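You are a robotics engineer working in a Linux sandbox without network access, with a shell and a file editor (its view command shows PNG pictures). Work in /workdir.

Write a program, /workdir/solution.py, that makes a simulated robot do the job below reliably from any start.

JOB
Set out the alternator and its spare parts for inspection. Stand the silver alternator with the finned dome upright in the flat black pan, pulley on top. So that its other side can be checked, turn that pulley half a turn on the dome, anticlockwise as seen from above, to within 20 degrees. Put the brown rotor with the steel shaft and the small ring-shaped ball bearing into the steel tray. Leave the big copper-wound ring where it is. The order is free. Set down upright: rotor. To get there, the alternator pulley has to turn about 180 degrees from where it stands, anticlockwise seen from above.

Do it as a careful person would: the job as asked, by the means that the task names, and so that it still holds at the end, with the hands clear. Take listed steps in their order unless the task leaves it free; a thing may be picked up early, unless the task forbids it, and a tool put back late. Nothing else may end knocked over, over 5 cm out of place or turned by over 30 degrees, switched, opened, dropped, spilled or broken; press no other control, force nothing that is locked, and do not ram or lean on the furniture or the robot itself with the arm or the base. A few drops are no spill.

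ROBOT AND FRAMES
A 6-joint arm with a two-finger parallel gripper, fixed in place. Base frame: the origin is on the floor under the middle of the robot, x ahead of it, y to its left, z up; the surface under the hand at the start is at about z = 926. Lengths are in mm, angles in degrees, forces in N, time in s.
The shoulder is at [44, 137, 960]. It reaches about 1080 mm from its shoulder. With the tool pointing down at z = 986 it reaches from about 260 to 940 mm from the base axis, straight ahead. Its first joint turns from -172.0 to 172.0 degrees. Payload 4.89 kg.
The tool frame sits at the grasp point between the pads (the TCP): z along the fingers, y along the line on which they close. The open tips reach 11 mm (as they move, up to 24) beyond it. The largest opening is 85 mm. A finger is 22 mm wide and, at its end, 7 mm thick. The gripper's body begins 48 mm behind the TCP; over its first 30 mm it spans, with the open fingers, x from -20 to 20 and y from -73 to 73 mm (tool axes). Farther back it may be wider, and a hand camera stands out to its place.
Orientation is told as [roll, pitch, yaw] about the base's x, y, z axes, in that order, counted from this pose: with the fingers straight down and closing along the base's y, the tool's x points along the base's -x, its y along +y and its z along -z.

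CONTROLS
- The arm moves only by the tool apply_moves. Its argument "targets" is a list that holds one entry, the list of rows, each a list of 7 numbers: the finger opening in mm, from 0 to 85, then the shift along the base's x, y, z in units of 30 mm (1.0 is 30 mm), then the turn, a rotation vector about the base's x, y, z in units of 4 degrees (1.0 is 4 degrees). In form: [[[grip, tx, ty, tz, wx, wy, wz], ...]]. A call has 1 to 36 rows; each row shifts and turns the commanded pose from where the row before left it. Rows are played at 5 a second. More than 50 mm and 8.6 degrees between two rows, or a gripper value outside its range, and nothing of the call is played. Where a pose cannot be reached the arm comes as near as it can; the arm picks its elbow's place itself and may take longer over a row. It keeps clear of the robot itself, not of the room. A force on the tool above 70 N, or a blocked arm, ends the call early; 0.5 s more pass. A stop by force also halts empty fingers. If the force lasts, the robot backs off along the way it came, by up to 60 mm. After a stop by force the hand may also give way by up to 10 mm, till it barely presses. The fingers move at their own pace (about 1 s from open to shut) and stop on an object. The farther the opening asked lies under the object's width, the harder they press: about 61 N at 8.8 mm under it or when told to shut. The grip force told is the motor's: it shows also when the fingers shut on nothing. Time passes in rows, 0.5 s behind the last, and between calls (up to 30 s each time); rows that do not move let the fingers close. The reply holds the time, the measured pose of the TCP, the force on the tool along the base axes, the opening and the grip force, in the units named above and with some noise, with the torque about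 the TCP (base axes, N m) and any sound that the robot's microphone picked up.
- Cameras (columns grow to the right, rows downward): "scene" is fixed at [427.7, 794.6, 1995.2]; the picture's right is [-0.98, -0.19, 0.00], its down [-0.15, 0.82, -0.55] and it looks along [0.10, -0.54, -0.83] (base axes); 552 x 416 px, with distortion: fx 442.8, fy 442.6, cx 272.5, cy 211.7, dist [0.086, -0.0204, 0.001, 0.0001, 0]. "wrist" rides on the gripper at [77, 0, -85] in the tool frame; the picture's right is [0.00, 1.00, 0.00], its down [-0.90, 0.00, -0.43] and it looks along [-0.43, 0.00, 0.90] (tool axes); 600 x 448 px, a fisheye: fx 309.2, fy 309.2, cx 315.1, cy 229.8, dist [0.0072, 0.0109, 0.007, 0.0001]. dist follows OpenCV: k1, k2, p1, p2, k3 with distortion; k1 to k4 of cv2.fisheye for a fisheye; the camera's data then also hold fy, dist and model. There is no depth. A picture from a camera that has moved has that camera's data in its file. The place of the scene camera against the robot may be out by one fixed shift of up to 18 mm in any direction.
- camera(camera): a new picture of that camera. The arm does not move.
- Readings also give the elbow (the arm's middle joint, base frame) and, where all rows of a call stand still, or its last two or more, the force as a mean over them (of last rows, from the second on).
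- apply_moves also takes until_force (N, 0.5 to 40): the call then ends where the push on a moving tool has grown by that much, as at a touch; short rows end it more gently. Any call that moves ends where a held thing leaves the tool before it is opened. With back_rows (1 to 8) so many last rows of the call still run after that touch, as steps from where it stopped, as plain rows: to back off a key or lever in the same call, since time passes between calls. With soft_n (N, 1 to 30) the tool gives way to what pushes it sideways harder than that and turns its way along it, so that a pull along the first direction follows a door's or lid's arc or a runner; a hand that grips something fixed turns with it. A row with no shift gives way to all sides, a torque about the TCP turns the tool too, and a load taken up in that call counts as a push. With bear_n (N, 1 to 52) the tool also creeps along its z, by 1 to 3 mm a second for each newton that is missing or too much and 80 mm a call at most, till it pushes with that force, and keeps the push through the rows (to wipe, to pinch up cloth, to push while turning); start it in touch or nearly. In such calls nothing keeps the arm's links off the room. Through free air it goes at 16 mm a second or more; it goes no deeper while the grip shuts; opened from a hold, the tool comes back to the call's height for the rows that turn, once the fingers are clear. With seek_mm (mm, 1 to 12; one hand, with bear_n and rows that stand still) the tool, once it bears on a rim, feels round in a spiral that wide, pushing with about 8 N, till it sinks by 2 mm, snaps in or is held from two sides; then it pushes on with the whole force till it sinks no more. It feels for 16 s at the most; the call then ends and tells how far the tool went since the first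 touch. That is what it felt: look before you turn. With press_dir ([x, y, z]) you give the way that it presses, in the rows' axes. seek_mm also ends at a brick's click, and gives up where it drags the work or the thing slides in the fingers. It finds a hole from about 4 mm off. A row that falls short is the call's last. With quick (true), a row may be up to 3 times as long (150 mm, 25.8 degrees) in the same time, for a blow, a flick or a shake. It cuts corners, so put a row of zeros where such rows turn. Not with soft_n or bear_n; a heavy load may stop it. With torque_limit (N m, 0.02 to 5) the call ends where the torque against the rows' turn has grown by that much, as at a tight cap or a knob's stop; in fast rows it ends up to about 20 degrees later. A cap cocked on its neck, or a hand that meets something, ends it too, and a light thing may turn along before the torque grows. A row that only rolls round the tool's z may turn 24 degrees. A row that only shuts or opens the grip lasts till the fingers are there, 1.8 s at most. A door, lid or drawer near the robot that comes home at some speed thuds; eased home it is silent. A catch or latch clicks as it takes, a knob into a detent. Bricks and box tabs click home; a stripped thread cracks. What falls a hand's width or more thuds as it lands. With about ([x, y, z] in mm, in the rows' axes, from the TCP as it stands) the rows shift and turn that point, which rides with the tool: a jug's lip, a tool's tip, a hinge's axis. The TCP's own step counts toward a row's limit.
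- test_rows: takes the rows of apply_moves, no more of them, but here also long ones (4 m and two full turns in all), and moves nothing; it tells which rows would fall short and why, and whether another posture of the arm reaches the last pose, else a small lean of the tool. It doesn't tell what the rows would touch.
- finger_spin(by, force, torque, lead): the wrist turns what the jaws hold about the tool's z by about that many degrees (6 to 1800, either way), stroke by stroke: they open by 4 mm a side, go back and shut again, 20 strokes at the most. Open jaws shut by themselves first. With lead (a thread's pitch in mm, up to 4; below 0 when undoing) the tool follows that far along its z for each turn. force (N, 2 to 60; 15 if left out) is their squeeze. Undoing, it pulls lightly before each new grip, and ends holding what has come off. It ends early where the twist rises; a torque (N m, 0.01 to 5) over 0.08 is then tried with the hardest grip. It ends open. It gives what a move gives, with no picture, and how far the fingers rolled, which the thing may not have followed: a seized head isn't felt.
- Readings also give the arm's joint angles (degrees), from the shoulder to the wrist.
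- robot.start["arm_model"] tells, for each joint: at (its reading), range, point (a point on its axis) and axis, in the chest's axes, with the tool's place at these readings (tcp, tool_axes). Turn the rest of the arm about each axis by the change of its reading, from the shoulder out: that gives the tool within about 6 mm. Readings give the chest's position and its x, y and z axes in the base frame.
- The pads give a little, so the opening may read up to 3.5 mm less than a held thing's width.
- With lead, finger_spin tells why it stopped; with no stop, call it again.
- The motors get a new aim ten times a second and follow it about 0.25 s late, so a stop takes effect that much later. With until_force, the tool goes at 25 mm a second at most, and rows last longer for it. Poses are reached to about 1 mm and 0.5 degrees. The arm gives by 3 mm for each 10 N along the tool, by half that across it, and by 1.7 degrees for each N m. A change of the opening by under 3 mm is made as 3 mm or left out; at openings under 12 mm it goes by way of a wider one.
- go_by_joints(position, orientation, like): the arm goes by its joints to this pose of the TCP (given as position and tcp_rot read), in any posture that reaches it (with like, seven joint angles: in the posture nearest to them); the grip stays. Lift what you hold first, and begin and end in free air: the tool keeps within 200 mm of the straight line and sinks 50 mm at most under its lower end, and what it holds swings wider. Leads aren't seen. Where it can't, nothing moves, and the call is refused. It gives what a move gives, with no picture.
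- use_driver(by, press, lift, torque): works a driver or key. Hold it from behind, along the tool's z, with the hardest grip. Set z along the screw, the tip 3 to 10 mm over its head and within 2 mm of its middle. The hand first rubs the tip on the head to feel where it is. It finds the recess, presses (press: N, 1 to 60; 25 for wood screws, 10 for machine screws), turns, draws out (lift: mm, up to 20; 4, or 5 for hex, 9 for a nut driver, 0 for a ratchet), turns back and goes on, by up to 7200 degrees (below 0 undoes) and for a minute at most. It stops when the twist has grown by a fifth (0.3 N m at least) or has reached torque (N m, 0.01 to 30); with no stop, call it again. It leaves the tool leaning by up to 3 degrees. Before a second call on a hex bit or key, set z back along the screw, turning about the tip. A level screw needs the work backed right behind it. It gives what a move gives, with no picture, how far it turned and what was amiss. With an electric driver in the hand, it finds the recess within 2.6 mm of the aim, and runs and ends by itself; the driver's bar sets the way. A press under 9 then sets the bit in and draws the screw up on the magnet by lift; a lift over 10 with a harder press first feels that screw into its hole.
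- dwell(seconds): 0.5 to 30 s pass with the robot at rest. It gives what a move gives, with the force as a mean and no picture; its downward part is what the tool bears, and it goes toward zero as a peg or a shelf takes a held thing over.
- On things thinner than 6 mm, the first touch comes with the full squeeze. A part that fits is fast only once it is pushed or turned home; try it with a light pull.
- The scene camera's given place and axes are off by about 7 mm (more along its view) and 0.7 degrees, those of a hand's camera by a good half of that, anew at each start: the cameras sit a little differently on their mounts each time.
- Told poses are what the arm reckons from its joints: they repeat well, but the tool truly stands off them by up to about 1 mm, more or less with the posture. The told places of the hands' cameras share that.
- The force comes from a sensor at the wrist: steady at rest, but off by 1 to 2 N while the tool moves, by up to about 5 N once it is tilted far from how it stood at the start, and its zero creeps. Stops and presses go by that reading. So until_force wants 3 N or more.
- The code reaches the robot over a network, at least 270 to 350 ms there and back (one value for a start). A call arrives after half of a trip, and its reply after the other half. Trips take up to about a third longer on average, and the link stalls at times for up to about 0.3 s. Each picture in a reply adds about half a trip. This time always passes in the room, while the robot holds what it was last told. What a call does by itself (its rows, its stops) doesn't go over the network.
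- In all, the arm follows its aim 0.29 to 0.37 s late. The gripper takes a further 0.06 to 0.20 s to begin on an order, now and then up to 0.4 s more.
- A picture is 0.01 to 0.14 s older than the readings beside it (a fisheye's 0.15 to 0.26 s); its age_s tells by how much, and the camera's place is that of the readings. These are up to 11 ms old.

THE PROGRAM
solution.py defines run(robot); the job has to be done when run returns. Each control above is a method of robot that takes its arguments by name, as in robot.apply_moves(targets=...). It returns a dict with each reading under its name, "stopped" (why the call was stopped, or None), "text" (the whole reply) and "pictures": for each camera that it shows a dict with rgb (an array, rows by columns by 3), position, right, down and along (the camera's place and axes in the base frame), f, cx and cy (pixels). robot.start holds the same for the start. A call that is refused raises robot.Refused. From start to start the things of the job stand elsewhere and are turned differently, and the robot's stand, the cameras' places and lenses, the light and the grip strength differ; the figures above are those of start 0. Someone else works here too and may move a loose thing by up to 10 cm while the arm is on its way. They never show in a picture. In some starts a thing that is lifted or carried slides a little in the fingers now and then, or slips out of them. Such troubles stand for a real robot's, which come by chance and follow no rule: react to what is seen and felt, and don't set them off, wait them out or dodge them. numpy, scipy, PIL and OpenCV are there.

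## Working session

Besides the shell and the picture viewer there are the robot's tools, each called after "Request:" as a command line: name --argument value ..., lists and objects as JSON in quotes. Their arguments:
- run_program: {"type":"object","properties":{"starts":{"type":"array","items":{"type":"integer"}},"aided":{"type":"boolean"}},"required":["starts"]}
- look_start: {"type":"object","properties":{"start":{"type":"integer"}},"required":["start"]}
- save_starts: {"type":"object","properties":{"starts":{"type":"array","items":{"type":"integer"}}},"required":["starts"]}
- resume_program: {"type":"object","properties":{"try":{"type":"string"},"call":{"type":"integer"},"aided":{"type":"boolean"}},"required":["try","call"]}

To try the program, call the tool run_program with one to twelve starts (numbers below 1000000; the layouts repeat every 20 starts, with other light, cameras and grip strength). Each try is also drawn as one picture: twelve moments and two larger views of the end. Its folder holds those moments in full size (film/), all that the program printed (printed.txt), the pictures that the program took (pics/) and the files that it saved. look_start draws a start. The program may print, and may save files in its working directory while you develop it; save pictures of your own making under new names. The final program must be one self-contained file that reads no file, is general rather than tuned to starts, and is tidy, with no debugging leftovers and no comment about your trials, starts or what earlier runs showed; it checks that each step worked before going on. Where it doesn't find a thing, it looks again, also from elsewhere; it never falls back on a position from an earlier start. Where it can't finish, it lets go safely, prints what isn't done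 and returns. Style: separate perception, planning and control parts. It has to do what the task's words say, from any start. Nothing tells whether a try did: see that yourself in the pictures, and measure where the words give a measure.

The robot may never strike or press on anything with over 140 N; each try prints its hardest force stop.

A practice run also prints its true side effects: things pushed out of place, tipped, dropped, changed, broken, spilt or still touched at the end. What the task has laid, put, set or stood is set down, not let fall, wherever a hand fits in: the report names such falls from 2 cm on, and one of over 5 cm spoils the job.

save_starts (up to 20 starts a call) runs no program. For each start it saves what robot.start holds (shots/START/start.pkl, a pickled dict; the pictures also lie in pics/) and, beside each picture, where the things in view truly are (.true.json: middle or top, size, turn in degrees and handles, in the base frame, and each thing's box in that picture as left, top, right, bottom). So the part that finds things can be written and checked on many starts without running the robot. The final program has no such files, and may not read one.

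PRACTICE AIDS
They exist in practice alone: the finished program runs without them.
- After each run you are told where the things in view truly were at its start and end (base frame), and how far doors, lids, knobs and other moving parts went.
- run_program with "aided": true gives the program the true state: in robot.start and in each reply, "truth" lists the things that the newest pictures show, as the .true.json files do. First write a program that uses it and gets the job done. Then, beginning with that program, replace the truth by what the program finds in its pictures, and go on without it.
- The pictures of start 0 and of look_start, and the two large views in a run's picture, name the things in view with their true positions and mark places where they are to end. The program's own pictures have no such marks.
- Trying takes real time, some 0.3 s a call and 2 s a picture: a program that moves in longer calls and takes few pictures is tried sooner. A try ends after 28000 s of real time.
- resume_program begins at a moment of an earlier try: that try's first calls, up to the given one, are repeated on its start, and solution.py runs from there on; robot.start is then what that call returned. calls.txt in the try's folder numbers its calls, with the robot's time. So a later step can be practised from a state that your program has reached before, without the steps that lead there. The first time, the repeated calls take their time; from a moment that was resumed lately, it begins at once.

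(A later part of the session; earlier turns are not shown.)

```bash
cd /workdir && cat dev/p2_planning.py
```

```text
# ======================================================================================
# Planning
# ======================================================================================

CAMERA_IN_TOOL = np.array([77.0, 0.0, -85.0])
CLEAR_SIGHT = np.array([-0.17, 0.0, 0.985])     # line of sight that is well clear of the fingers
STANDOFF = 70.0                                 # length of the straight approach to a grasp
LIFT_OFF = 10.0                                 # the least gap under a carried thing
CARRY_GAP = 16.0                                # between a carried thing and what it passes over
AWKWARD = 80.0                                  # cost of a grasp that is better avoided

# width: between the pads; opening: on the way in and out; droop: how much lower the thing may hang,
# as the arm gives and the thing slides; touch: the force that ends a set-down
Grip = namedtuple("Grip", "thing width opening weight droop touch speed")
GRIPS = {
    "bearing": Grip("bearing", 47, 66, 0, 0, 4, 150),
    "rotor": Grip("rotor", 50, 80, 16, 10, 8, 130),
    "shaft": Grip("rotor", 17, 60, 0, 0, 30, 25),
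    "alternator": Grip("alternator", 60, 85, 45, 24, 20, 110),
}
# heading: of the camera's side of the hand; lean: of the fingers toward that heading
Grasp = namedtuple("Grasp", "xy heading lean")


def tool_axes(heading, lean):
    """Tool axes, as columns, for fingers that close along a level line."""
    heading, lean = np.broadcast_arrays(heading, np.radians(lean))
    ahead = at_height(direction(heading), 0.0)
    cos, sin = np.cos(lean)[..., None], np.sin(lean)[..., None]
    x, z = cos * ahead + sin * UP, sin * ahead - cos * UP
    return np.stack([x, np.cross(z, x), z], -1)


def tip_reach(opening):
    """How far the fingertips stand beyond the TCP: they swing forward as they close."""
    return np.sqrt(57.15 ** 2 - (opening / 2 - 4.9) ** 2) - 32.2


def backed_off(pose, distance):
    return Pose(pose.position - distance * pose.axes[..., 2], pose.axes)


def raised(pose, distance):
    return Pose(pose.position + distance * UP, pose.axes)


def hand_spheres(opening):
    """Spheres (x, y, z, radius in the tool frame) that cover the gripper and its camera."""
    tip, pad = tip_reach(opening), opening / 2
    finger = [(x, pad + 4, tip - back, 4) for x in (-8, 0, 8) for back in (3, 10)]
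    finger += [(x, pad + 6, tip - back, 7) for x in (-5, 5) for back in (19, 30)]
    finger += [(x, pad + out, tip - 49, 10) for x in (-8, 8) for out in (6, 22)]
    finger += [(x, y, z, 12) for x in (-9, 9) for y, z in ((pad + 19, -58), (pad / 2 + 32, -76))]
    body = [(x, y, -62, 14) for x in (-7, 7) for y in (-26, 0, 26)]
    body += [(0, 0, z, 40) for z in (-105, -130, -160, -190)]
    body += [(84, 0, -98, 32), (52, 0, -112, 20)]
    return np.array(finger + [(x, -y, z, r) for x, y, z, r in finger] + body, float)


class Kinematics:
    """Closed-form model of the arm with its elbow up; works on arrays of poses."""

    def __init__(self, start):
        model = start["arm_model"]
        point, axis = np.array(model["point"]), np.array(model["axis"])
        self.base = point[0] + start["chest position"]
        self.upper_arm = length(np.cross(point[3] - point[1], axis[1]))
        self.forearm = length(np.cross(point[4] - point[3], axis[1]))
        self.offset = (point[5] - point[0]) @ axis[1]
        self.wrist = abs((point[6] - point[5]) @ axis[5])
        self.hand = (np.array(model["tcp"]) - point[5]) @ axis[6]
        limits = np.delete(np.array(model["range"]), 2, 0)
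        self.low = limits[:, 0] + (4, 4, 5, 4, 4, 2)
        self.high = limits[:, 1] - (4, 4, 12, 4, 4, 2)
        self.low[4], self.high[4] = 25, 155     # clear of the wrist's singularity

    def joints(self, pose):
        x, y, z = np.moveaxis(pose.axes, -1, 0)
        centre = pose.position - self.hand * z - self.base
        aside = np.arcsin(self.offset / np.maximum(length(centre[..., :2]), self.offset))
        pan = bearing_of(centre) - np.degrees(aside)
        out, side = at_height(direction(pan), 0.0), at_height(direction(pan + 90), 0.0)
        link = np.cross(z, side)
        link /= length(link)[..., None]
        wrist = centre - self.wrist * link
        far, high = (wrist * out).sum(-1), wrist[..., 2]
        a, b = self.upper_arm, self.forearm
        elbow = np.arccos(np.clip((far ** 2 + high ** 2 - a * a - b * b) / (2 * a * b), -1, 1))
        shoulder = np.arctan2(far, high) - np.arctan2(b * np.sin(elbow), a + b * np.cos(elbow))
        pitch = shoulder + elbow + np.arctan2(link[..., 2], (link * out).sum(-1))
        swing = np.arccos((z * side).sum(-1))
        roll = np.arctan2((y * link).sum(-1), -(x * link).sum(-1))
        return np.degrees(np.stack([np.radians(pan), shoulder, elbow, pitch, swing, roll], -1))

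    @staticmethod
    def mast_limit(joints):
        """How far right the first joint may turn before the arm meets the mast on the stand."""
        shoulder, slope = joints[..., 1], joints[..., 1] + joints[..., 2]
        pole = np.interp(shoulder, (-10, 0, 10, 20, 40, 60), (-104, -111, -111, -106, -112, -140))
        head = np.interp(slope, (64, 80, 90), (-70, -103, -113)) - 1.2 * np.maximum(shoulder, 0)
        return np.maximum(pole, head)

    def allows(self, joints):
        within = ((joints >= self.low) & (joints <= self.high)).all(-1)
        return within & (joints[..., 0] >= self.mast_limit(joints))

    def reaches(self, pose):
        return self.allows(self.joints(pose))

    def forward(self, joints):
        """The tool's pose, and the links as (one end, other end, radius)."""
        pan = joints[..., 0]
        shoulder, elbow, pitch, swing, roll = np.moveaxis(np.radians(joints[..., 1:, None]), -2, 0)
        out, side = at_height(direction(pan), 0.0), at_height(direction(pan + 90), 0.0)
        bend = self.base + self.upper_arm * (np.sin(shoulder) * out + np.cos(shoulder) * UP)
        slope = shoulder + elbow
        wrist = bend + self.forearm * (np.sin(slope) * out + np.cos(slope) * UP)
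        link = np.cos(pitch - slope) * out + np.sin(pitch - slope) * UP
        z = np.sin(swing) * np.cross(side, link) + np.cos(swing) * side
        x = -np.cos(roll) * link - np.sin(roll) * np.cross(z, link)
        knuckle = wrist + self.offset * side
        centre = knuckle + self.wrist * link
        links = [((self.base + 2 * bend) / 3 + self.offset * side, bend + self.offset * side, 50),
                 (bend + self.offset * side, bend, 58), (bend, wrist, 40), (wrist - 20 * side, knuckle, 40),
                 (knuckle - 10 * link, centre, 41), (centre - 20 * z, centre + 60 * z, 42)]
        return Pose(centre + self.hand * z, np.stack([x, np.cross(z, x), z], -1)), links


class Planner:
    """Chooses views, grasps and paths that are within reach and clear of the things."""

    def __init__(self, kinematics, bench):
        self.kinematics = kinematics
        self.bench = bench

    def supposing(self, name, place):
        """A planner for the bench as it would be with one thing moved."""
        places = {**self.bench.places, name: place}
        return Planner(self.kinematics, replace(self.bench, places=places))

    def obstacles(self, ignore):
        """(prism, place, height of its top, hollow) for everything but the ignored thing."""
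        bench = self.bench
        found = [(prism, place, bench.foot(name) + prism.height, name in CONTAINERS)
                 for name, place in bench.places.items() if name != ignore
                 for prism in SHAPES[name]]
        return found + [(CLUTTER, Place(xy, 0.0), bench.height + CLUTTER.height, False)
                        for xy in bench.clutter]

    def clearance(self, joints, opening, ignore=None, enough=40.0):
        """Least gap between the robot and the things for each row of joint angles."""
        pose, links = self.kinematics.forward(joints)
        hand = hand_spheres(opening)
        share = np.linspace(0, 1, 7)[:, None]
        centres = [pose.position[:, None] + hand[:, :3] @ np.swapaxes(pose.axes, 1, 2)]
        centres += [a[:, None] + share * (b - a)[:, None] for a, b, _ in links]
        centres = np.concatenate(centres, 1)
        radii = np.concatenate([hand[:, 3]] + [np.full(len(share), r) for _, _, r in links])
        radii = np.broadcast_to(radii, centres.shape[:2])
        lowest = centres[..., 2] - radii
        gaps = np.minimum(np.where(radii > 9, lowest - self.bench.height, enough), enough)
        for prism, place, top, hollow in self.obstacles(ignore):
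            near = lowest < top + enough
            points = centres[near]
            flat = outline_distance(prism, place, points[:, :2])
            if hollow:
                flat = np.maximum(flat, -flat - WALL_THICKNESS)
            distance = corner_distance(flat, points[:, 2] - top)
            gaps[near] = np.minimum(gaps[near], distance - radii[near])
        return gaps.min(1)

    def transit(self, joints, goal, opening):
        """Tool poses along a move by the joints, with the shoulder drawn up as far as needed."""
        end = self.kinematics.joints(goal)
        share = np.linspace(0, 1, 61)[:, None]
        progress = np.clip(1.3 * share - 0.15, 0, 1)
        arch = np.sin(np.pi / 2 * np.clip(4 * np.minimum(share, 1 - share), 0, 1))
        wanted = min(30.0, self.clearance(np.array([joints, end]), opening).min() - 2)
        options = []
        for lift in (0, 6, 12, 20, 30):
            path = joints + (progress if lift else share) * (end - joints)
            path = path - lift * arch * np.array([0, 1, 0, 1, 0, 0])
            path[:, 0] = np.maximum(path[:, 0], self.kinematics.mast_limit(path))
            options.append((min(self.clearance(path, opening).min(), wanted), -lift, path))
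            if options[-1][0] >= wanted:
                break
        gap, _, path = max(options, key=lambda option: option[:2])
        if gap < min(wanted, 3):
            raise Setback("no clear way for the arm")
        return self.kinematics.forward(path)[0]

    def view(self, joints, target, distance, avoid=()):
        """A pose with the hand camera above the target; `avoid` lists headings already used."""
        heading, lean, slant, scale = combinations(
            np.arange(-180, 180, 10), np.arange(-40, 61, 10), np.arange(0, 51, 5), (1, 0.85, 1.2))
        inward = direction(bearing_of(self.kinematics.base - target))
        sight = -at_height(np.sin(np.radians(slant))[:, None] * inward, np.cos(np.radians(slant)))
        axes = tool_axes(heading, lean)
        position = target - (distance * scale)[:, None] * sight - axes @ CAMERA_IN_TOOL
        angles = self.kinematics.joints(Pose(position, axes))
        askew = np.degrees(np.arccos(np.clip(((axes @ CLEAR_SIGHT) * sight).sum(-1), -1, 1)))
        cost = slant + askew ** 2 / 12 + 50 * abs(scale - 1) + 0.03 * length(angles - joints)
        for used in avoid:
            cost += 0.5 * np.maximum(70 - abs(wrap(heading - used)), 0)
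        usable = np.flatnonzero(self.kinematics.allows(angles) & (angles[:, 2] > 20) & (askew < 25))
        usable = usable[np.argsort(cost[usable])][:300]
        if len(usable):
            usable = usable[self.clearance(angles[usable], FULL_OPENING) > 30]
        if not len(usable):
            raise Setback("no place to look from")
        return Pose(position[usable[0]], axes[usable[0]])

    def grasp_pose(self, name, grasp, foot):
        """The tool's pose for a grasp of a thing whose foot is at the given height."""
        lean = np.radians(np.abs(grasp.lean)) + 1e-6
        tip = tip_reach(GRIPS[name].width)
        corner_below = tip * np.cos(lean) + PAD_HALF_WIDTH * np.sin(lean)
        corner_ahead = tip * np.sin(lean) - PAD_HALF_WIDTH * np.cos(lean)
        if name == "rotor":         # by the drum's two faces, above the shaft
            ahead, height = 0.0, ROTOR_RADIUS + 35
        elif name == "shaft":       # by the end that points at the hand
            ahead, height = 58.0, ROTOR_RADIUS + 6
        elif name == "alternator":  # by the pulley, with the fingertips just off the dome
            ahead, height = np.maximum(corner_ahead - 2, 0), 129.5 + corner_below
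        else:                       # by the middle of the pads' strip that is low enough
            back = -6 * np.tan(lean)
            front = np.minimum(6 / np.tan(lean), back + 2 * PAD_HALF_WIDTH / np.cos(lean))
            stretch = 3 * ramp(np.abs(grasp.lean), 40, 46)
            ahead, height = corner_ahead + (back + front) / 2 + stretch, 1.5 + corner_below
        xy = grasp.xy - np.asarray(np.sign(grasp.lean) * ahead)[..., None] * direction(grasp.heading)
        return Pose(at_height(xy, foot + height), tool_axes(grasp.heading, grasp.lean))

    def access_cost(self, name, pose):
        """Grows as grasp poses get cramped; infinite if they or their approach are impossible."""
        stages = [self.kinematics.joints(backed_off(pose, back)) for back in (0, 25, STANDOFF)]
        usable = np.all([self.kinematics.allows(joints) for joints in stages], 0)
        grip, gap = GRIPS[name], np.zeros(len(usable))
        gap[usable] = np.min([self.clearance(joints[usable], grip.opening, grip.thing, 16.0)
                              for joints in stages], 0)
        elbow = stages[0][:, 2]
        cost = (16 - gap) ** 2 / 5 + 0.5 * np.maximum(25 - elbow, 0) + np.maximum(elbow - 130, 0)
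        return np.where(gap > -2, cost + 30 * np.maximum(3 - gap, 0), np.inf)

    def picks(self, name, joints):
        """Ways to take hold of a thing, with their costs."""
        place = self.bench.places[name]
        leans = np.r_[-60:30:2, 30:73]
        if name == "rotor":
            side, skew, lean = combinations((-90, 90), np.arange(-20, 21, 5), leans)
            heading = place.yaw + side + skew
        else:
            heading, lean = combinations(np.arange(-180, 180, 2), leans)
            across = self.bench.perch() if name == "alternator" else None
            skew = 0 if across is None else wrap(heading - across, 180)
        pose = self.grasp_pose(name, Grasp(place.xy, heading, lean), self.bench.foot(name))
        lifted = self.kinematics.joints(raised(pose, GRIPS[name].droop + LIFT_OFF))
        cost = self.access_cost(name, pose) + np.maximum(lean, -1.5 * lean) + 2 * np.abs(skew)
        cost += 2 * np.maximum(14 - lifted[:, 2], 0) + 0.02 * abs(lifted[:, 5] - joints[5])
        return Grasp(place.xy, heading, lean), np.where(self.kinematics.allows(lifted), cost, np.inf)

    def drop(self, name, pick):
        """The best way to set a held thing down in its container, and its cost."""
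        container = DESTINATION[name]
        box, half = self.bench.places[container], SHAPES[container][0].half
        along, across, heading = combinations(np.linspace(-0.7, 0.7, 21) * half[0],
                                              np.linspace(-0.55, 0.55, 11) * half[1],
                                              box.yaw + np.arange(0, 360, 10))
        xy = box.xy + turned(np.stack([along, across], -1), box.yaw)
        place = Place(xy, heading + 90)
        room = room_inside(name, place, container, box)
        cost = 0.06 * np.hypot(along, across)
        if name == "alternator":    # the body swivels under the pulley, so the ears may point anywhere
            room = np.minimum(half[0] - abs(along), half[1] - abs(across)) - 92
        elif name == "bearing":     # at one end, which leaves the middle to the rotor
            cost = 0.2 * abs(abs(along) - 70)
        if container == "tray":
            drum, ring = (place if part == name else self.bench.places.get(part)
                          for part in ("rotor", "bearing"))
            if drum and ring:
                room = np.minimum(room, outline_distance(SHAPES["rotor"][0], drum, ring.xy) - 24)
        pose = self.grasp_pose(name, Grasp(xy, heading, pick.lean), self.bench.ground(box.xy))
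        joints = self.kinematics.joints(pose)
        start = self.kinematics.joints(self.grasp_pose(name, pick, self.bench.height))
        turn = (joints[:, 0] - start[0]) - (joints[:, 5] - start[5])
        cost = cost + np.maximum(22 - room, 0) ** 2 / 8 + 0.05 * abs(turn)
        hover = raised(pose, SHAPES[container][0].height + GRIPS[name].droop + CARRY_GAP)
        usable = np.flatnonzero((room > 6) & self.kinematics.allows(joints)
                                & self.kinematics.reaches(hover))
        usable = usable[np.argsort(cost[usable])][:1500]
        cost = cost[usable] + self.access_cost(name, Pose(pose.position[usable], pose.axes[usable]))
        if not np.isfinite(cost).any():
            return None, np.inf
        best = usable[cost.argmin()]
        return Grasp(xy[best], heading[best], pick.lean), cost.min()

    def transfer(self, name, joints):
        """The best grasp that serves both to lift a thing and to set it down, and its cost."""
        picks, costs = self.picks(name, joints)
        best, least = None, np.inf
        while costs.min() + 3 < least:
            index = costs.argmin()
            pick = Grasp(picks.xy, picks.heading[index], picks.lean[index])
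            drop, cost = self.drop(name, pick)
            if costs[index] + cost < least and self.carry(name, pick, drop):
                best, least = pick, costs[index] + cost
            costs[(picks.lean == pick.lean) & (abs(wrap(picks.heading - pick.heading)) <= 90)] = np.inf
        return best, least

    def tray_order(self, joints):
        """The bearing and the rotor, in the order in which they hinder each other least."""
        def cost(order):
            trial, total = self, 0.0
            for name in order:
                pick, effort = trial.transfer(name, joints)
                if pick is None:
                    return np.inf
                drop = trial.drop(name, pick)[0]
                trial = trial.supposing(name, Place(drop.xy, drop.heading + 90))
                total += effort
            return total

        usual = ["bearing", "rotor"]
        swap = self.bench.knows("tray", *usual) and cost(usual) > cost(usual[::-1]) + 8
        return usual[::-1] if swap else usual

    def routes(self, name, start, end):
        """Ways across the bench with the height of what lies under them, low and short first."""
        sweep = max(length(np.array(p.half)) + p.radius for p in SHAPES[name]) + 18
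        share = np.linspace(0, 1, 41)
        bow, peak = combinations(np.arange(-280, 281, 40), (0.6, 1, 1.7))
        aside = bow[:, None] * np.sin(np.pi * share ** peak[:, None])
        ways = (start + share[:, None] * (end - start)
                + aside[..., None] * direction(bearing_of(end - start) + 90))
        tops = np.full(aside.shape, self.bench.height)
        for prism, place, top, hollow in self.obstacles(name):
            distance = outline_distance(prism, place, ways)
            tops = np.where((abs(distance) if hollow else distance) < sweep, np.maximum(tops, top), tops)
        rim = self.bench.height + SHAPES[DESTINATION[name]][0].height
        cost = (length(np.diff(ways, axis=1)).sum(1) + 10 * np.maximum(tops.max(1), rim + 4)
                + 10 * np.maximum(80 - self.bench.inset(ways).min(1), 0))
        return [(ways[i], tops[i], max(tops[i].max(), rim)) for i in np.argsort(cost)]

    def carry(self, name, pick, drop):
        """Tool poses that take a held thing, level and low, to just above where it is set down."""
        ends = [self.kinematics.joints(self.grasp_pose(name, grasp, self.bench.height))
                for grasp in (pick, drop)]
        change = ends[1] - ends[0]
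        turn = change[0] - change[5]
        turn += wrap(drop.heading - pick.heading - turn)
        routes, droop = self.routes(name, pick.xy, drop.xy), GRIPS[name].droop
        share = np.linspace(0, 1, len(routes[0][0]))
        timings = (share, ramp(share, 0.6, 1), ramp(share, 0, 0.4))
        for extra, (way, tops, highest), timing in product((0, 25, 60), routes, timings):
            grasps = Grasp(way, pick.heading + timing * turn, pick.lean)
            levels = droop + np.linspace(self.bench.height + LIFT_OFF, highest + CARRY_GAP + extra, 20)
            levels = levels[:, None]
            reached = self.kinematics.reaches(self.grasp_pose(name, grasps, levels))
            reached[0, 0] = True
            feet = np.where(reached, levels, -np.inf).max(0)
            if (feet < tops + droop + LIFT_OFF - 0.1).any():
                continue
            path = self.grasp_pose(name, grasps, feet)
            gaps = self.clearance(self.kinematics.joints(path), GRIPS[name].width, name)
            if gaps.min() >= min(12, gaps[0]):
                return path
        return None

    def slides_freely(self, way, yaws):
        """Tells if the rotor can go this way over the bench without meeting anything."""
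        outline = np.vstack([rectangle(prism.half) for prism in SHAPES["rotor"]])
        points = way[:, None] + turned(outline, yaws[:, None])
        gaps = self.bench.inset(points) - 30
        for prism, place, _, hollow in self.obstacles("rotor"):
            distance = outline_distance(prism, place, points)
            gaps = np.minimum(gaps, abs(distance) if hollow else distance)
        return gaps.min() > min(10, gaps[0].min() - 0.5)

    def rotor_slide(self, joints):
        """Grasps of the shaft that, in turn, slide the rotor to where it is easier to lift."""
        place, foot = self.bench.places["rotor"], self.bench.foot("rotor")
        outward = bearing_of(place.xy - self.kinematics.base[:2])
        heading = outward + wrap(place.yaw - outward, 180)
        steps, share = np.arange(-200, 201, 40), np.linspace(0, 1, 21)
        x, y, turn = combinations(steps, steps, np.arange(-60, 61, 20))
        effort = 0.2 * np.hypot(x, y) + 0.4 * abs(turn)
        best, least = None, self.picks("rotor", joints)[1].min()
        for i in np.argsort(effort):
            way, headings = place.xy + share[:, None] * (x[i], y[i]), heading + share * turn[i]
            if effort[i] >= least or not self.slides_freely(way, headings):
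                continue
            trial = self.supposing("rotor", Place(way[-1], headings[-1]))
            cost = effort[i] + trial.picks("rotor", joints)[1].min()
            if cost >= least:
                continue
            for skew, lean in product((0, -10, 10), range(0, 61, 10)):
                grasps = Grasp(way, headings + skew, lean)
                total = (cost + abs(skew) + 0.2 * lean
                         + self.access_cost("shaft", self.grasp_pose("shaft", grasps, foot)).max())
                if total < least:
                    best, least = grasps, total
        return best

    def pulley_stroke(self, angle, joints):
        """Grasps that, one after the other, turn the pulley by the angle or a good part of it."""
        place, foot = self.bench.places["alternator"], self.bench.foot("alternator")
        heading = np.sign(angle) * np.arange(0, 720, 5.0)
        options = []
        for lean in range(-45, 46, 5):
            pose = self.grasp_pose("alternator", Grasp(place.xy, heading, lean), foot + 2)
            cost, roll = self.access_cost("alternator", pose), self.kinematics.joints(pose)[:, 5]
            for strokes, first in product(range(1, 7), range(len(heading) // 2)):
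                span = slice(first, first + int(np.ceil(abs(angle) / strokes / 5)) + 1)
                if abs(np.diff(roll[span])).max() < 90:
                    total = (cost[span].max() + abs(lean) + 10 * strokes
                             + 0.02 * abs(roll[first] - joints[5]))
                    options.append((total, heading[first], lean, angle / strokes))
        total, first, lean, stroke = min(options)
        if not np.isfinite(total):
            raise Setback("the pulley is out of reach")
        return Grasp(place.xy, first + np.linspace(0, stroke, 37), lean)
```

```bash
cd /workdir && cat dev/p3_control.py dev/p4_job.py
```

```text
# ======================================================================================
# Control
# ======================================================================================

ROWS_PER_SECOND = 5
MAX_ROWS = 36
SHIFT_UNIT = 30.0
TURN_UNIT = 4.0
FINGERS_DOWN = np.diag([-1.0, 1.0, -1.0])


class Arm:
    """Plays tool paths as rows and keeps track of the commanded and the measured pose."""

    def __init__(self, robot):
        self.robot = robot
        self.opening = FULL_OPENING
        self._read(robot.start)
        self.aim = self.pose

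    def _read(self, reply):
        turn = Rotation.from_euler("xyz", reply["tcp_rot"], degrees=True)
        self.pose = Pose(np.array(reply["position"], float), turn.as_matrix() @ FINGERS_DOWN)
        self.heading = bearing_of(self.pose.axes[:, 0])
        self.joints = np.delete(np.array(reply["joint angles"], float), 2)
        self.force = np.array(reply.get("mean force", reply["contact_force"]), float)
        self.width = reply["width"]
        self.stopped = reply["stopped"]
        self.fell_short = "out of reach" in reply.get("text", "")

    def _play(self, steps, **limits):
        rows = [[float(self.opening)] + [float(value) for value in step] for step in steps]
        self._read(self.robot.apply_moves(targets=[rows], **limits))

    def follow(self, path, speed=230.0, spin=40.0, **limits):
        """Runs through an array of poses with eased ends. Tells whether it got to the last."""
        points = np.vstack([self.aim.position, path.position])
        turns = Rotation.from_matrix(np.concatenate([[self.aim.axes], path.axes]))
        seconds = np.maximum(length(np.diff(points, axis=0)) / speed,
                             np.degrees((turns[1:] * turns[:-1].inv()).magnitude()) / spin)
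        clock = np.concatenate([[0], np.cumsum(seconds * ROWS_PER_SECOND + 1e-6)])
        easing = 1 if "until_force" in limits else 4
        calls = int(np.ceil(clock[-1] / (MAX_ROWS - easing - 2)))
        span = clock[-1] / calls
        count = int(np.ceil(span)) + easing - 1
        pace = np.minimum(np.minimum(np.arange(count), np.arange(count)[::-1]) + 1, easing)
        for call in range(calls):
            ticks = span * (call + np.concatenate([[0], np.cumsum(pace)]) / pace.sum())
            ticks = np.minimum(ticks, clock[-1])
            way = np.stack([np.interp(ticks, clock, column) for column in points.T], -1)
            facing = Slerp(clock, turns)(ticks)
            spins = (facing[1:] * facing[:-1].inv()).as_rotvec(degrees=True)
            self._play(np.hstack([np.diff(way, axis=0) / SHIFT_UNIT, spins / TURN_UNIT]), **limits)
            if self.stopped or self.fell_short:
                self.aim = self.pose
                return False
            self.aim = Pose(way[-1], facing[-1].as_matrix())
        return True

    def move(self, pose, **options):
        """Goes to a pose in a straight line."""
        return self.follow(Pose(pose.position[None], pose.axes[None]), **options)

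    def set_fingers(self, opening):
        self.opening = opening
        self.settle()

    def settle(self):
        """Stands still for a moment, which also gives a mean reading of the force."""
        self._play(np.zeros((3, 6)))
        if length(self.force) < 6:      # the arm gives under a load
            self.aim = self.pose


# ======================================================================================
# The job
# ======================================================================================

PULLEY_TURN = 180.0
PULLEY_TOLERANCE = 7.0
MOVED_REACH = 150.0         # how far from its last known place a thing is looked for
ROUNDS = 3                  # over all steps, each with a check of the whole bench at its end
ATTEMPTS = 3                # at a step in each round
# For each thing: the height that the camera aims at, and from how far.
VIEWS = {"stator": (30, 400), "pan": (30, 430), "tray": (40, 330),
         "alternator": (PULLEY_TOP, 210), "rotor": (45, 280), "bearing": (13, 260)}
STEPS = {"bearing": "putting the bearing into the tray", "rotor": "putting the rotor into the tray",
         "alternator": "standing the alternator in the pan", "pulley": "turning the pulley"}


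class Scout:
    """Takes the hand camera about and keeps the model of the bench up to date."""

    def __init__(self, robot, arm, planner):
        self.robot, self.arm, self.planner, self.bench = robot, arm, planner, planner.bench
        self.base = planner.kinematics.base[:2]
        self.mounts = []            # measured places of the hand camera in the tool frame
        self.leads = {name: [] for name in LOOKS}
        self.vain_searches = dict.fromkeys(LOOKS, 0)
        self.nut_at_start = None
        self.pulley_turn = 0.0

    def travel(self, pose):
        """Takes the empty hand to a pose; tells if it got all the way."""
        arrived = self.arm.follow(self.planner.transit(self.arm.joints, pose, FULL_OPENING))
        if self.arm.stopped:
            reason = self.arm.stopped
            self.arm.move(raised(self.arm.pose, 60), speed=25, until_force=30)
            raise Setback(f"the arm was {reason}")
        self.arm.settle()
        return arrived

    def photograph(self):
        """A picture of the hand camera, from its measured mount and with the gripper left out."""
        data = self.robot.camera(camera="wrist")["pictures"]["wrist"]
        pose, width = self.arm.pose, self.arm.width
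        if len(self.mounts) < 3 and width > FULL_OPENING - 2:
            mount = measure_mount(data, pose, width)
            if mount is not None:
                self.mounts.append(mount)
        mount = np.median(self.mounts, 0) if self.mounts else CAMERA_IN_TOOL
        picture = Picture(data, pose.position + pose.axes @ mount - data["position"])
        for part in hand_parts(width):
            picture.hide(pose.position + part @ pose.axes.T, margin=3)
        return picture

    def look_at(self, xy, height, distance, avoid=()):
        target = at_height(xy, self.bench.height + height)
        self.arm.opening = FULL_OPENING
        self.travel(self.planner.view(self.arm.joints, target, distance, avoid))
        return self.photograph()

    def hide(self, picture, name):
        if name in self.bench.places:
            for part in solid_parts(name, self.bench.places[name], self.bench.foot(name)):
                picture.hide(part, margin=5)

    def gather_leads(self, picture, names, centre, reach):
        """Notes where the named things may be, going by one picture."""
        for name in names:
            found = spot_candidates(picture, name, self.bench, centre, reach)
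            self.leads[name] += [lead for lead in found if lead.score > 0.04]
            self.leads[name].sort(key=lambda lead: -lead.score)
            if found and found[0].score > 0.15:
                for part in placed_parts(name, found[0].place, self.bench.height):
                    picture.hide(part)

    def shows_well(self, picture, name):
        height, distance = VIEWS[name]
        middle = at_height(self.bench.places[name].xy, self.bench.height + height)
        sight = middle - picture.position
        rim = middle + at_height(circle(LOOKS[name].ring[1]), 0.0)
        return (length(sight) < min(distance + 200, -1.4 * sight[2])
                and np.isfinite(picture.sample("red", rim)).all())

    def study(self, picture, subject):
        """Updates the bench from a picture of the hand camera; tells if the subject was found."""
        bench, found = self.bench, False
        for name in (name for name in LOOKS if name in bench.places):
            known = bench.places[name]
            if name == subject or self.shows_well(picture, name):
                place = measure(picture, name, bench, known, MOVED_REACH)
                if place and (name in (subject, "stator") or length(place.xy - known.xy) > 15):
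                    bench.places[name] = place
                    found = found or name == subject
            if found and name == subject == "alternator":
                self.note_nut(picture)
            if name not in CONTAINERS:
                self.hide(picture, name)
        for name in CONTAINERS:
            self.hide(picture, name)
        self.note_clutter(picture, bench.places[subject].xy)
        return found

    def note_clutter(self, picture, centre):
        bench = self.bench
        reach, old = 0.7 * (picture.position[2] - bench.height), bench.clutter
        if len(old):
            unseen = np.isnan(picture.sample("red", at_height(old, bench.height + 20)))
            old = old[unseen | (length(old - centre) >= reach)]
        bench.clutter = np.vstack([old, find_clutter(picture, bench, centre, reach)])

    def note_nut(self, picture):
        """Corrects the reckoned turn of the pulley by its nut, if that is seen from above."""
        place, foot = self.bench.places["alternator"], self.bench.foot("alternator")
        sight = picture.position - at_height(place.xy, foot + PULLEY_TOP)
        if length(sight[:2]) < 0.7 * sight[2] and self.bench.perch() is None:
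            angle = measure_nut(picture, place, foot)
            if self.nut_at_start is None:
                self.nut_at_start = angle - self.pulley_turn
            self.pulley_turn += wrap(angle - self.nut_at_start - self.pulley_turn, 60)

    def inspect(self, name, avoid=()):
        """Looks at where a thing is thought to be; tells if it was found there."""
        try:
            return self.study(self.look_at(self.bench.places[name].xy, *VIEWS[name], avoid), name)
        except Setback:
            return False

    def follow_leads(self, name, least_score):
        known = self.bench.places.get(name)
        for _ in range(3):
            leads = self.leads[name]
            if not leads or leads[0].score < least_score:
                break
            self.bench.places[name] = place = leads[0].place
            self.leads[name] = [lead for lead in leads if length(lead.place.xy - place.xy) > 50]
            if self.inspect(name):
                return True
            del self.bench.places[name]
        if known:
            self.bench.places[name] = known
        return False

    def search(self, name):
        """Looks for a lost thing with both cameras, from all over the bench."""
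        scene = Picture(self.robot.camera(camera="scene")["pictures"]["scene"])
        self.leads[name] = []
        self.gather_leads(scene, LOOKS, self.base, 1250)
        last = self.bench.places.get(name, Place(self.arm.pose.position[:2], 0.0)).xy
        spots = last + square_grid(1500, 250).reshape(-1, 2)
        spots = spots[(self.bench.inset(spots) > 0) & (abs(length(spots - self.base) - 720) < 420)]
        for spot in spots[np.argsort(length(spots - last))][:16]:
            if self.follow_leads(name, 0.2):
                return True
            with suppress(Setback):
                picture = self.look_at(spot, 0, 450)
                if name in DESTINATION:
                    self.hide(picture, "stator")
                    place = measure(picture, name, self.bench, Place(spot, 0.0), 300)
                    self.leads[name] += [Sighting(place, 1.0)] if place else []
                self.gather_leads(picture, [name], spot, 450)
        return self.follow_leads(name, 0.0)

    def locate(self, name):
        """Measures a thing from straight above, searching for it if it has gone."""
        for _ in range(3):
            before = self.bench.places.get(name)
            if not (before and (self.inspect(name) or self.inspect(name, [self.arm.heading]))
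                    or self.vain_searches[name] < 2 and self.search(name)):
                self.vain_searches[name] += 1
                raise Setback(f"the {name} was not found")
            self.vain_searches[name] = 0
            if before and length(self.bench.places[name].xy - before.xy) < 50:
                return

    def touch_bench(self, centre):
        """The height at which the closed fingertips meet a bare spot near the centre."""
        arm, bench, kinematics = self.arm, self.bench, self.planner.kinematics
        picture = self.look_at(centre, 0, 430)
        spots = find_bare_spots(picture, bench, centre, 350)
        self.gather_leads(picture, LOOKS, centre, 450)
        spot, turn = combinations(np.arange(0, len(spots), 7), (0, -40, 40))
        above = Pose(at_height(spots[spot], bench.height + 60), tool_axes(arm.heading + turn, 0))
        joints = kinematics.joints(above)
        usable = (kinematics.allows(joints) & kinematics.reaches(raised(above, 60))
                  & (self.planner.clearance(joints, 0) > 35))
        if not usable.any():
            raise Setback("no bare spot is within reach")
        best = np.where(usable, length(joints - arm.joints), np.inf).argmin()
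        above = Pose(above.position[best], above.axes[best])
        arm.opening = 0
        self.travel(raised(above, 60))
        arm.move(raised(above, -65), speed=22, until_force=5)
        touched = arm.stopped
        arm.settle()
        height = arm.pose.position[2] - CLOSED_TIP
        arm.move(raised(above, 60), speed=120)
        if not touched or abs(height - NOMINAL_BENCH) > 25:
            raise Setback("the fingers did not meet the bench")
        return height

    def feel_bench(self):
        """Finds the bench's height: the lower of two touches, as one may meet a flat thing."""
        heights = []
        centres = [place.xy for place in self.bench.places.values()]
        for centre in centres + [self.base + 650 * direction(angle) for angle in (-30, 20, -80)]:
            with suppress(Setback):
                heights.append(self.touch_bench(centre))
            if len(heights) == 2:
                self.bench.height = min(heights)
                return
        raise Setback("the bench top was not found")

    def survey(self):
        """Finds the bench and the things on it."""
        bench, scene = self.bench, Picture(self.robot.start["pictures"]["scene"])
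        bench.corners = find_bench(scene, bench.height, self.base, 1400)
        self.gather_leads(scene, LOOKS, self.base, 1250)
        bench.places = {name: leads[0].place for name, leads in self.leads.items() if leads}
        self.feel_bench()
        bench.places = {name: leads[0].place for name, leads in self.leads.items() if leads}
        for name in ("pan", "alternator", "rotor", "stator", "bearing", "tray"):
            with suppress(Setback):
                self.locate(name)


class Job:
    """Carries out the steps, checks each of them and repeats those that did not work."""

    def __init__(self, robot):
        self.failures = (Setback, robot.Refused)
        self.arm = Arm(robot)
        self.bench = Bench()
        self.planner = Planner(Kinematics(robot.start), self.bench)
        self.scout = Scout(robot, self.arm, self.planner)
        self.held = None

    def withdraw(self, opening):
        """Lets go and backs away along the fingers."""
        self.arm.set_fingers(opening)
        self.held = None
        self.arm.move(backed_off(self.arm.pose, STANDOFF), speed=100)

    def take_hold(self, name, grasp, squeeze, above=0.0):
        """Closes the fingers on a thing after a last look at it. Returns the grasp as made."""
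        arm, grip = self.arm, GRIPS[name]
        known, foot = self.bench.places[grip.thing], self.bench.foot(grip.thing) + above
        if not self.scout.travel(backed_off(self.planner.grasp_pose(name, grasp, foot), STANDOFF)):
            raise Setback(f"the arm fell short of the {name}")
        picture = self.scout.photograph()
        self.scout.hide(picture, "stator")
        seen = measure(picture, grip.thing, self.bench, known, 60)
        if grasp.lean > -12 or seen:
            if (not seen or length(seen.xy - known.xy) > min((grip.opening - grip.width) / 2, 12)
                    or grip.thing == "rotor" and abs(wrap(seen.yaw - known.yaw, 180)) > 8):
                raise Setback(f"the {name} is not where it was measured")
            if grasp.lean >= 0:
                grasp = grasp._replace(xy=(known.xy + seen.xy) / 2)
        arm.opening = grip.opening
        goal = self.planner.grasp_pose(name, grasp, foot)
        if not arm.move(goal, speed=25, until_force=10):
            # A thing that has fallen may lie propped up on something.
            if name not in self.bench.unsettled or length(goal.position - arm.pose.position) > 20:
                self.withdraw(grip.opening)
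                raise Setback(f"the fingers met something on the way to the {name}")
            arm.move(backed_off(arm.aim, 2), speed=25)
        arm.set_fingers(max(grip.width - squeeze, 0))
        if not -4 < arm.width - grip.width < 8:
            width = arm.width
            self.withdraw(grip.opening)
            raise Setback(f"the fingers closed to {width:.0f} mm, which is not the {name}")
        return grasp

    def is_holding(self):
        return self.arm.width > GRIPS[self.held].width - 10

    def track(self, grasp):
        """Moves the held thing along with the hand in the model. Returns the grasp as it now is."""
        name, arm = self.held, self.arm
        now = grasp._replace(heading=bearing_of(arm.aim.axes[:, 0]))
        shift = arm.aim.position - self.planner.grasp_pose(name, now, 0.0).position
        now = now._replace(xy=now.xy + shift[:2])
        yaw = self.bench.places[name].yaw + now.heading - grasp.heading
        self.bench.places[name] = Place(now.xy, yaw)
        if not self.is_holding():
            raise Setback(f"the {name} slipped out of the fingers")
        return now

    def carry(self, grasp, goal):
        name, speed = self.held, GRIPS[self.held].speed
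        path = goal and self.planner.carry(name, grasp, goal)
        if not path:
            raise Setback(f"there is no clear way for the {name}")
        arrived = (self.arm.move(Pose(path.position[0], path.axes[0]), speed=speed / 2)
                   and self.arm.follow(path, speed=speed, spin=speed / 5))
        self.arm.settle()
        grasp = self.track(grasp)
        if not arrived:
            raise Setback(f"the {name} was held up on its way")
        return grasp

    def container_moved(self):
        """Looks past the held thing at its container, and follows that if it has been moved."""
        bench, name = self.bench, DESTINATION[self.held]
        picture, known = self.scout.photograph(), bench.places[name]
        near, far = (fit_container(picture, name, known, bench.height, reach)
                     for reach in (12, MOVED_REACH))
        moved = far.score > 1.3 * near.score + 0.1
        if moved:
            bench.places[name] = far.place
        return moved

    def lower(self):
        """Lowers the held thing until it goes no deeper; a jolt in the fingers also ends a move."""
        arm = self.arm
        for _ in range(5):
            before = arm.pose.position[2]
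            down = raised(arm.aim, self.bench.height - arm.aim.position[2])
            arm.move(down, speed=20, until_force=GRIPS[self.held].touch)
            if before - arm.pose.position[2] < 4 or not self.is_holding():
                return

    def deliver(self, grasp):
        """Takes the held thing over its container and lowers it onto the floor there."""
        name = self.held
        for _ in range(3):
            grasp = self.carry(grasp, self.planner.drop(name, grasp)[0])
            if not self.container_moved():
                break
        self.lower()
        grasp = self.track(grasp)
        standing = self.planner.grasp_pose(name, grasp, self.bench.foot(name))
        if self.arm.pose.position[2] > standing.position[2] + 20:
            raise Setback(f"the {name} met something above the {DESTINATION[name]}'s floor")

    def transport(self, name):
        """Takes a thing to its container and checks that it is in there."""
        arm, grip = self.arm, GRIPS[name]
        grasp, _ = self.planner.transfer(name, arm.joints)
        if grasp is None:
            raise Setback(f"no grasp of the {name} is within reach")
        unloaded = arm.force[2]
        grasp = self.take_hold(name, grasp, squeeze=grip.width)
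        self.held = name
        self.bench.unsettled.add(name)
        arm.move(raised(arm.aim, grip.droop + LIFT_OFF), speed=30)
        arm.settle()
        grasp = self.track(grasp)
        if grip.weight and unloaded - arm.force[2] < 0.5 * grip.weight:
            raise Setback(f"the {name} does not hang in the fingers")
        try:
            self.deliver(grasp)
        except Setback:
            self.carry(self.track(grasp), grasp)
            raise
        self.withdraw(grip.opening)
        self.bench.unsettled.remove(name)
        self.scout.locate(name)
        if not self.bench.is_home(name):
            raise Setback(f"the {name} is not in the {DESTINATION[name]}")

    def slide_rotor(self, grasps):
        """Draws the rotor nearer by the end of its shaft."""
        grip = GRIPS["shaft"]
        self.take_hold("shaft", Grasp(grasps.xy[0], grasps.heading[0], grasps.lean), squeeze=9)
        path = self.planner.grasp_pose("shaft", grasps, self.bench.foot("rotor"))
        self.arm.follow(path, speed=grip.speed, spin=12, until_force=grip.touch)
        self.withdraw(grip.opening)

    def make_way_for_rotor(self):
        """Moves the bearing out of the tray's middle, or else brings the rotor within reach."""
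        places = self.bench.places
        if self.is_done("bearing") and length(places["bearing"].xy - places["tray"].xy) < 50:
            self.scout.locate("bearing")
            self.transport("bearing")
        elif grasps := self.planner.rotor_slide(self.arm.joints):
            self.slide_rotor(grasps)
        self.scout.locate("rotor")

    def put_away(self, name):
        self.scout.locate(DESTINATION[name])
        self.scout.locate(name)
        if not self.bench.is_home(name):
            if name == "rotor" and self.planner.transfer(name, self.arm.joints)[1] > AWKWARD:
                self.make_way_for_rotor()
            self.transport(name)

    def turn_pulley(self):
        """Turns the pulley stroke by stroke, checking its nut against the ears after each."""
        arm, scout = self.arm, self.scout
        for _ in range(8):
            scout.locate("alternator")
            if self.is_done("pulley"):
                return
            stroke = self.planner.pulley_stroke(PULLEY_TURN - scout.pulley_turn, arm.joints)
            first = stroke._replace(heading=stroke.heading[0])
            stroke = stroke._replace(xy=self.take_hold("alternator", first, squeeze=7, above=2).xy)
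            foot = self.bench.foot("alternator")
            arm.follow(self.planner.grasp_pose("alternator", stroke, foot + 2), spin=30)
            halfway = stroke.heading.mean()
            scout.pulley_turn += halfway + wrap(arm.heading - halfway) - first.heading
            self.withdraw(FULL_OPENING)
        raise Setback("the pulley does not follow the fingers")

    def is_done(self, step):
        if step == "pulley":
            return abs(PULLEY_TURN - self.scout.pulley_turn) < PULLEY_TOLERANCE
        lost = any(self.scout.vain_searches[name] for name in (step, DESTINATION[step]))
        return self.bench.is_home(step) and not lost

    def attempt(self, step):
        """Tries a step once; if it fails, whatever is held is set down and let go."""
        try:
            if step != "pulley":
                self.put_away(step)
            elif self.is_done("alternator"):
                self.turn_pulley()
        except self.failures as failure:
            print(f"Setback in {STEPS[step]}: {failure}.")
            if self.held:
                if self.is_holding():
                    self.lower()
                self.withdraw(GRIPS[self.held].opening)

    def work(self):
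        self.scout.survey()
        steps = self.planner.tray_order(self.arm.joints) + ["alternator", "pulley"]
        for _ in range(ROUNDS):
            for step, _ in product(steps, range(ATTEMPTS)):
                if not self.is_done(step):
                    self.attempt(step)
            for name in ("tray", "bearing", "rotor", "alternator", "pan"):
                with suppress(Setback):
                    self.scout.locate(name)
            if all(map(self.is_done, steps)):
                return

    def run(self):
        try:
            self.work()
        except self.failures as failure:
            print(f"Stopped: {failure}.")
        undone = [text for step, text in STEPS.items() if not self.is_done(step)]
        print(f"Not done: {', '.join(undone)}." if undone else "All is set out.")


def run(robot):
    Job(robot).run()
```

```bash
cd /workdir && cat dev/dbg.py dev/dbgrun.py dev/ed.py
```

```text
# ---- development add-on
import sys, json, pickle, time, traceback
np.set_printoptions(precision=1, suppress=True, linewidth=200)
class Spy:
    def __init__(s, robot):
        s.r = robot; s.start = robot.start; s.Refused = robot.Refused; s.n = 0; s.T = {}; s.k = 0
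        s.f = open('log.txt', 'w', buffering=1); s.note(robot.start)
        for c, p in robot.start['pictures'].items(): s.save(c, p)
    def log(s, *a): print(*a, file=s.f)
    def save(s, c, p):
        cv2.imwrite('v%03d_%s.png' % (s.n, c), p['rgb'][:, :, ::-1])
        pickle.dump(dict(pic={k: v for k, v in p.items() if k != 'rgb'}, truth=dict(s.T), last=s.last), open('v%03d_%s.pkl' % (s.n, c), 'wb'))
    def note(s, d):
        if 'position' in d: s.last = {k: d[k] for k in ('position', 'tcp_rot', 'width', 'joint angles')}
        for t in d.get('truth', []):
            n = t['name']
            if n in ('drip pan', 'tray far', 'tray near') and 'top' not in t: continue
            o = s.T.get(n); s.T[n] = t
            key = lambda t: [*t.get('centre', t.get('top')), t.get('yaw', 0), t.get('tilt', 0), t.get('now', 0)]
            if o is None or np.abs(np.subtract(key(o), key(t))).max() > 1.01: s.log('      TRUE', n, key(t))
    def __getattr__(s, name):
        def call(**kw):
            d = getattr(s.r, name)(**kw); s.n += 1
            if 'position' in d:
                s.log(s.n, name[:5], len(kw.get('targets', [[]])[0]), {k: v for k, v in kw.items() if k != 'targets'} or '', 't', d['clock'], d['position'], d['tcp_rot'], 'F', d.get('mean force', d['contact_force']), 'T', d['wrist_torque'], 'w', d['width'], d['gripper_force'], (d['stopped'] or '')[:200], [l for l in d['text'].split('\n') if l.split(':')[0] not in KNOWN and not l.startswith('stopped')] or '')
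            else: s.log(s.n, name, kw if name == 'camera' else d['text'])
            s.note(d)
            for c, p in d.get('pictures', {}).items(): s.save(c, p)
            return d
        return call
KNOWN = ('clock', 'position', 'tcp_rot', 'contact_force', 'mean force', 'wrist_torque', 'width', 'gripper_force', 'joint angles', 'elbow', "joints allow a turn about the tool's z of", 'chest position', 'chest axes')
NAMES = {'alternator': 'alternator', 'rotor': 'alternator rotor', 'bearing': 'ball bearing', 'stator': 'stator winding', 'pan': 'drip pan', 'tray': 'tray far'}
def run(robot):
    spy = Spy(robot); job = Job(spy); sc = job.scout
    import builtins
    globals()['print'] = lambda *a, **k: builtins.print(*a, **k) if 'file' in k else (builtins.print('PRINT', *a, file=spy.f), builtins.print(*a))
    def trace(obj, name, show):
        f = getattr(obj, name)
        def g(*a, **k):
            r = f(*a, **k); spy.log('   >>', name, show(a, r)); return r
        setattr(obj, name, g)
    def err(n):
        t = spy.T.get(NAMES[n]); p = job.bench.places[n]
        return (p.xy, round(float(p.yaw), 1)) + (('ERR', p.xy - np.array(t.get('centre', t.get('top')))[:2]) if t else ())
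    trace(sc, 'study', lambda a, r: (a[1], r, a[1] and err(a[1]), len(job.bench.clutter), round(float(sc.pulley_turn), 1)))
    trace(sc, 'feel_bench', lambda a, r: (job.bench.height, spy.T.get('alternator', {}).get('foot_top_z'), sc.mounts))
    trace(sc, 'search', lambda a, r: (a, r))
    trace(job, 'container_moved', lambda a, r: r)
    trace(job, 'take_hold', lambda a, r: (a[0], r))
    trace(job.planner, 'transfer', lambda a, r: (a[0], r, pickle.dump((vars(job.bench) | dict(places={k: tuple(v) for k, v in job.bench.places.items()}), job.arm.joints), open('b%03d.pkl' % spy.n, 'wb'))))
    try: job.run()
    except Exception: spy.log(traceback.format_exc()); raise
def sub(f,a,b,n=1):
    f={'0':'dev/p0_common.py','1':'dev/p1_perception.py','2':'dev/p2_planning.py','3':'dev/p3_control.py','4':'dev/p4_job.py'}.get(str(f),f)
    s=open(f).read(); assert s.count(a)>=1,(f,a); open(f,'w').write(s.replace(a,b) if n==0 else s.replace(a,b,n))
```

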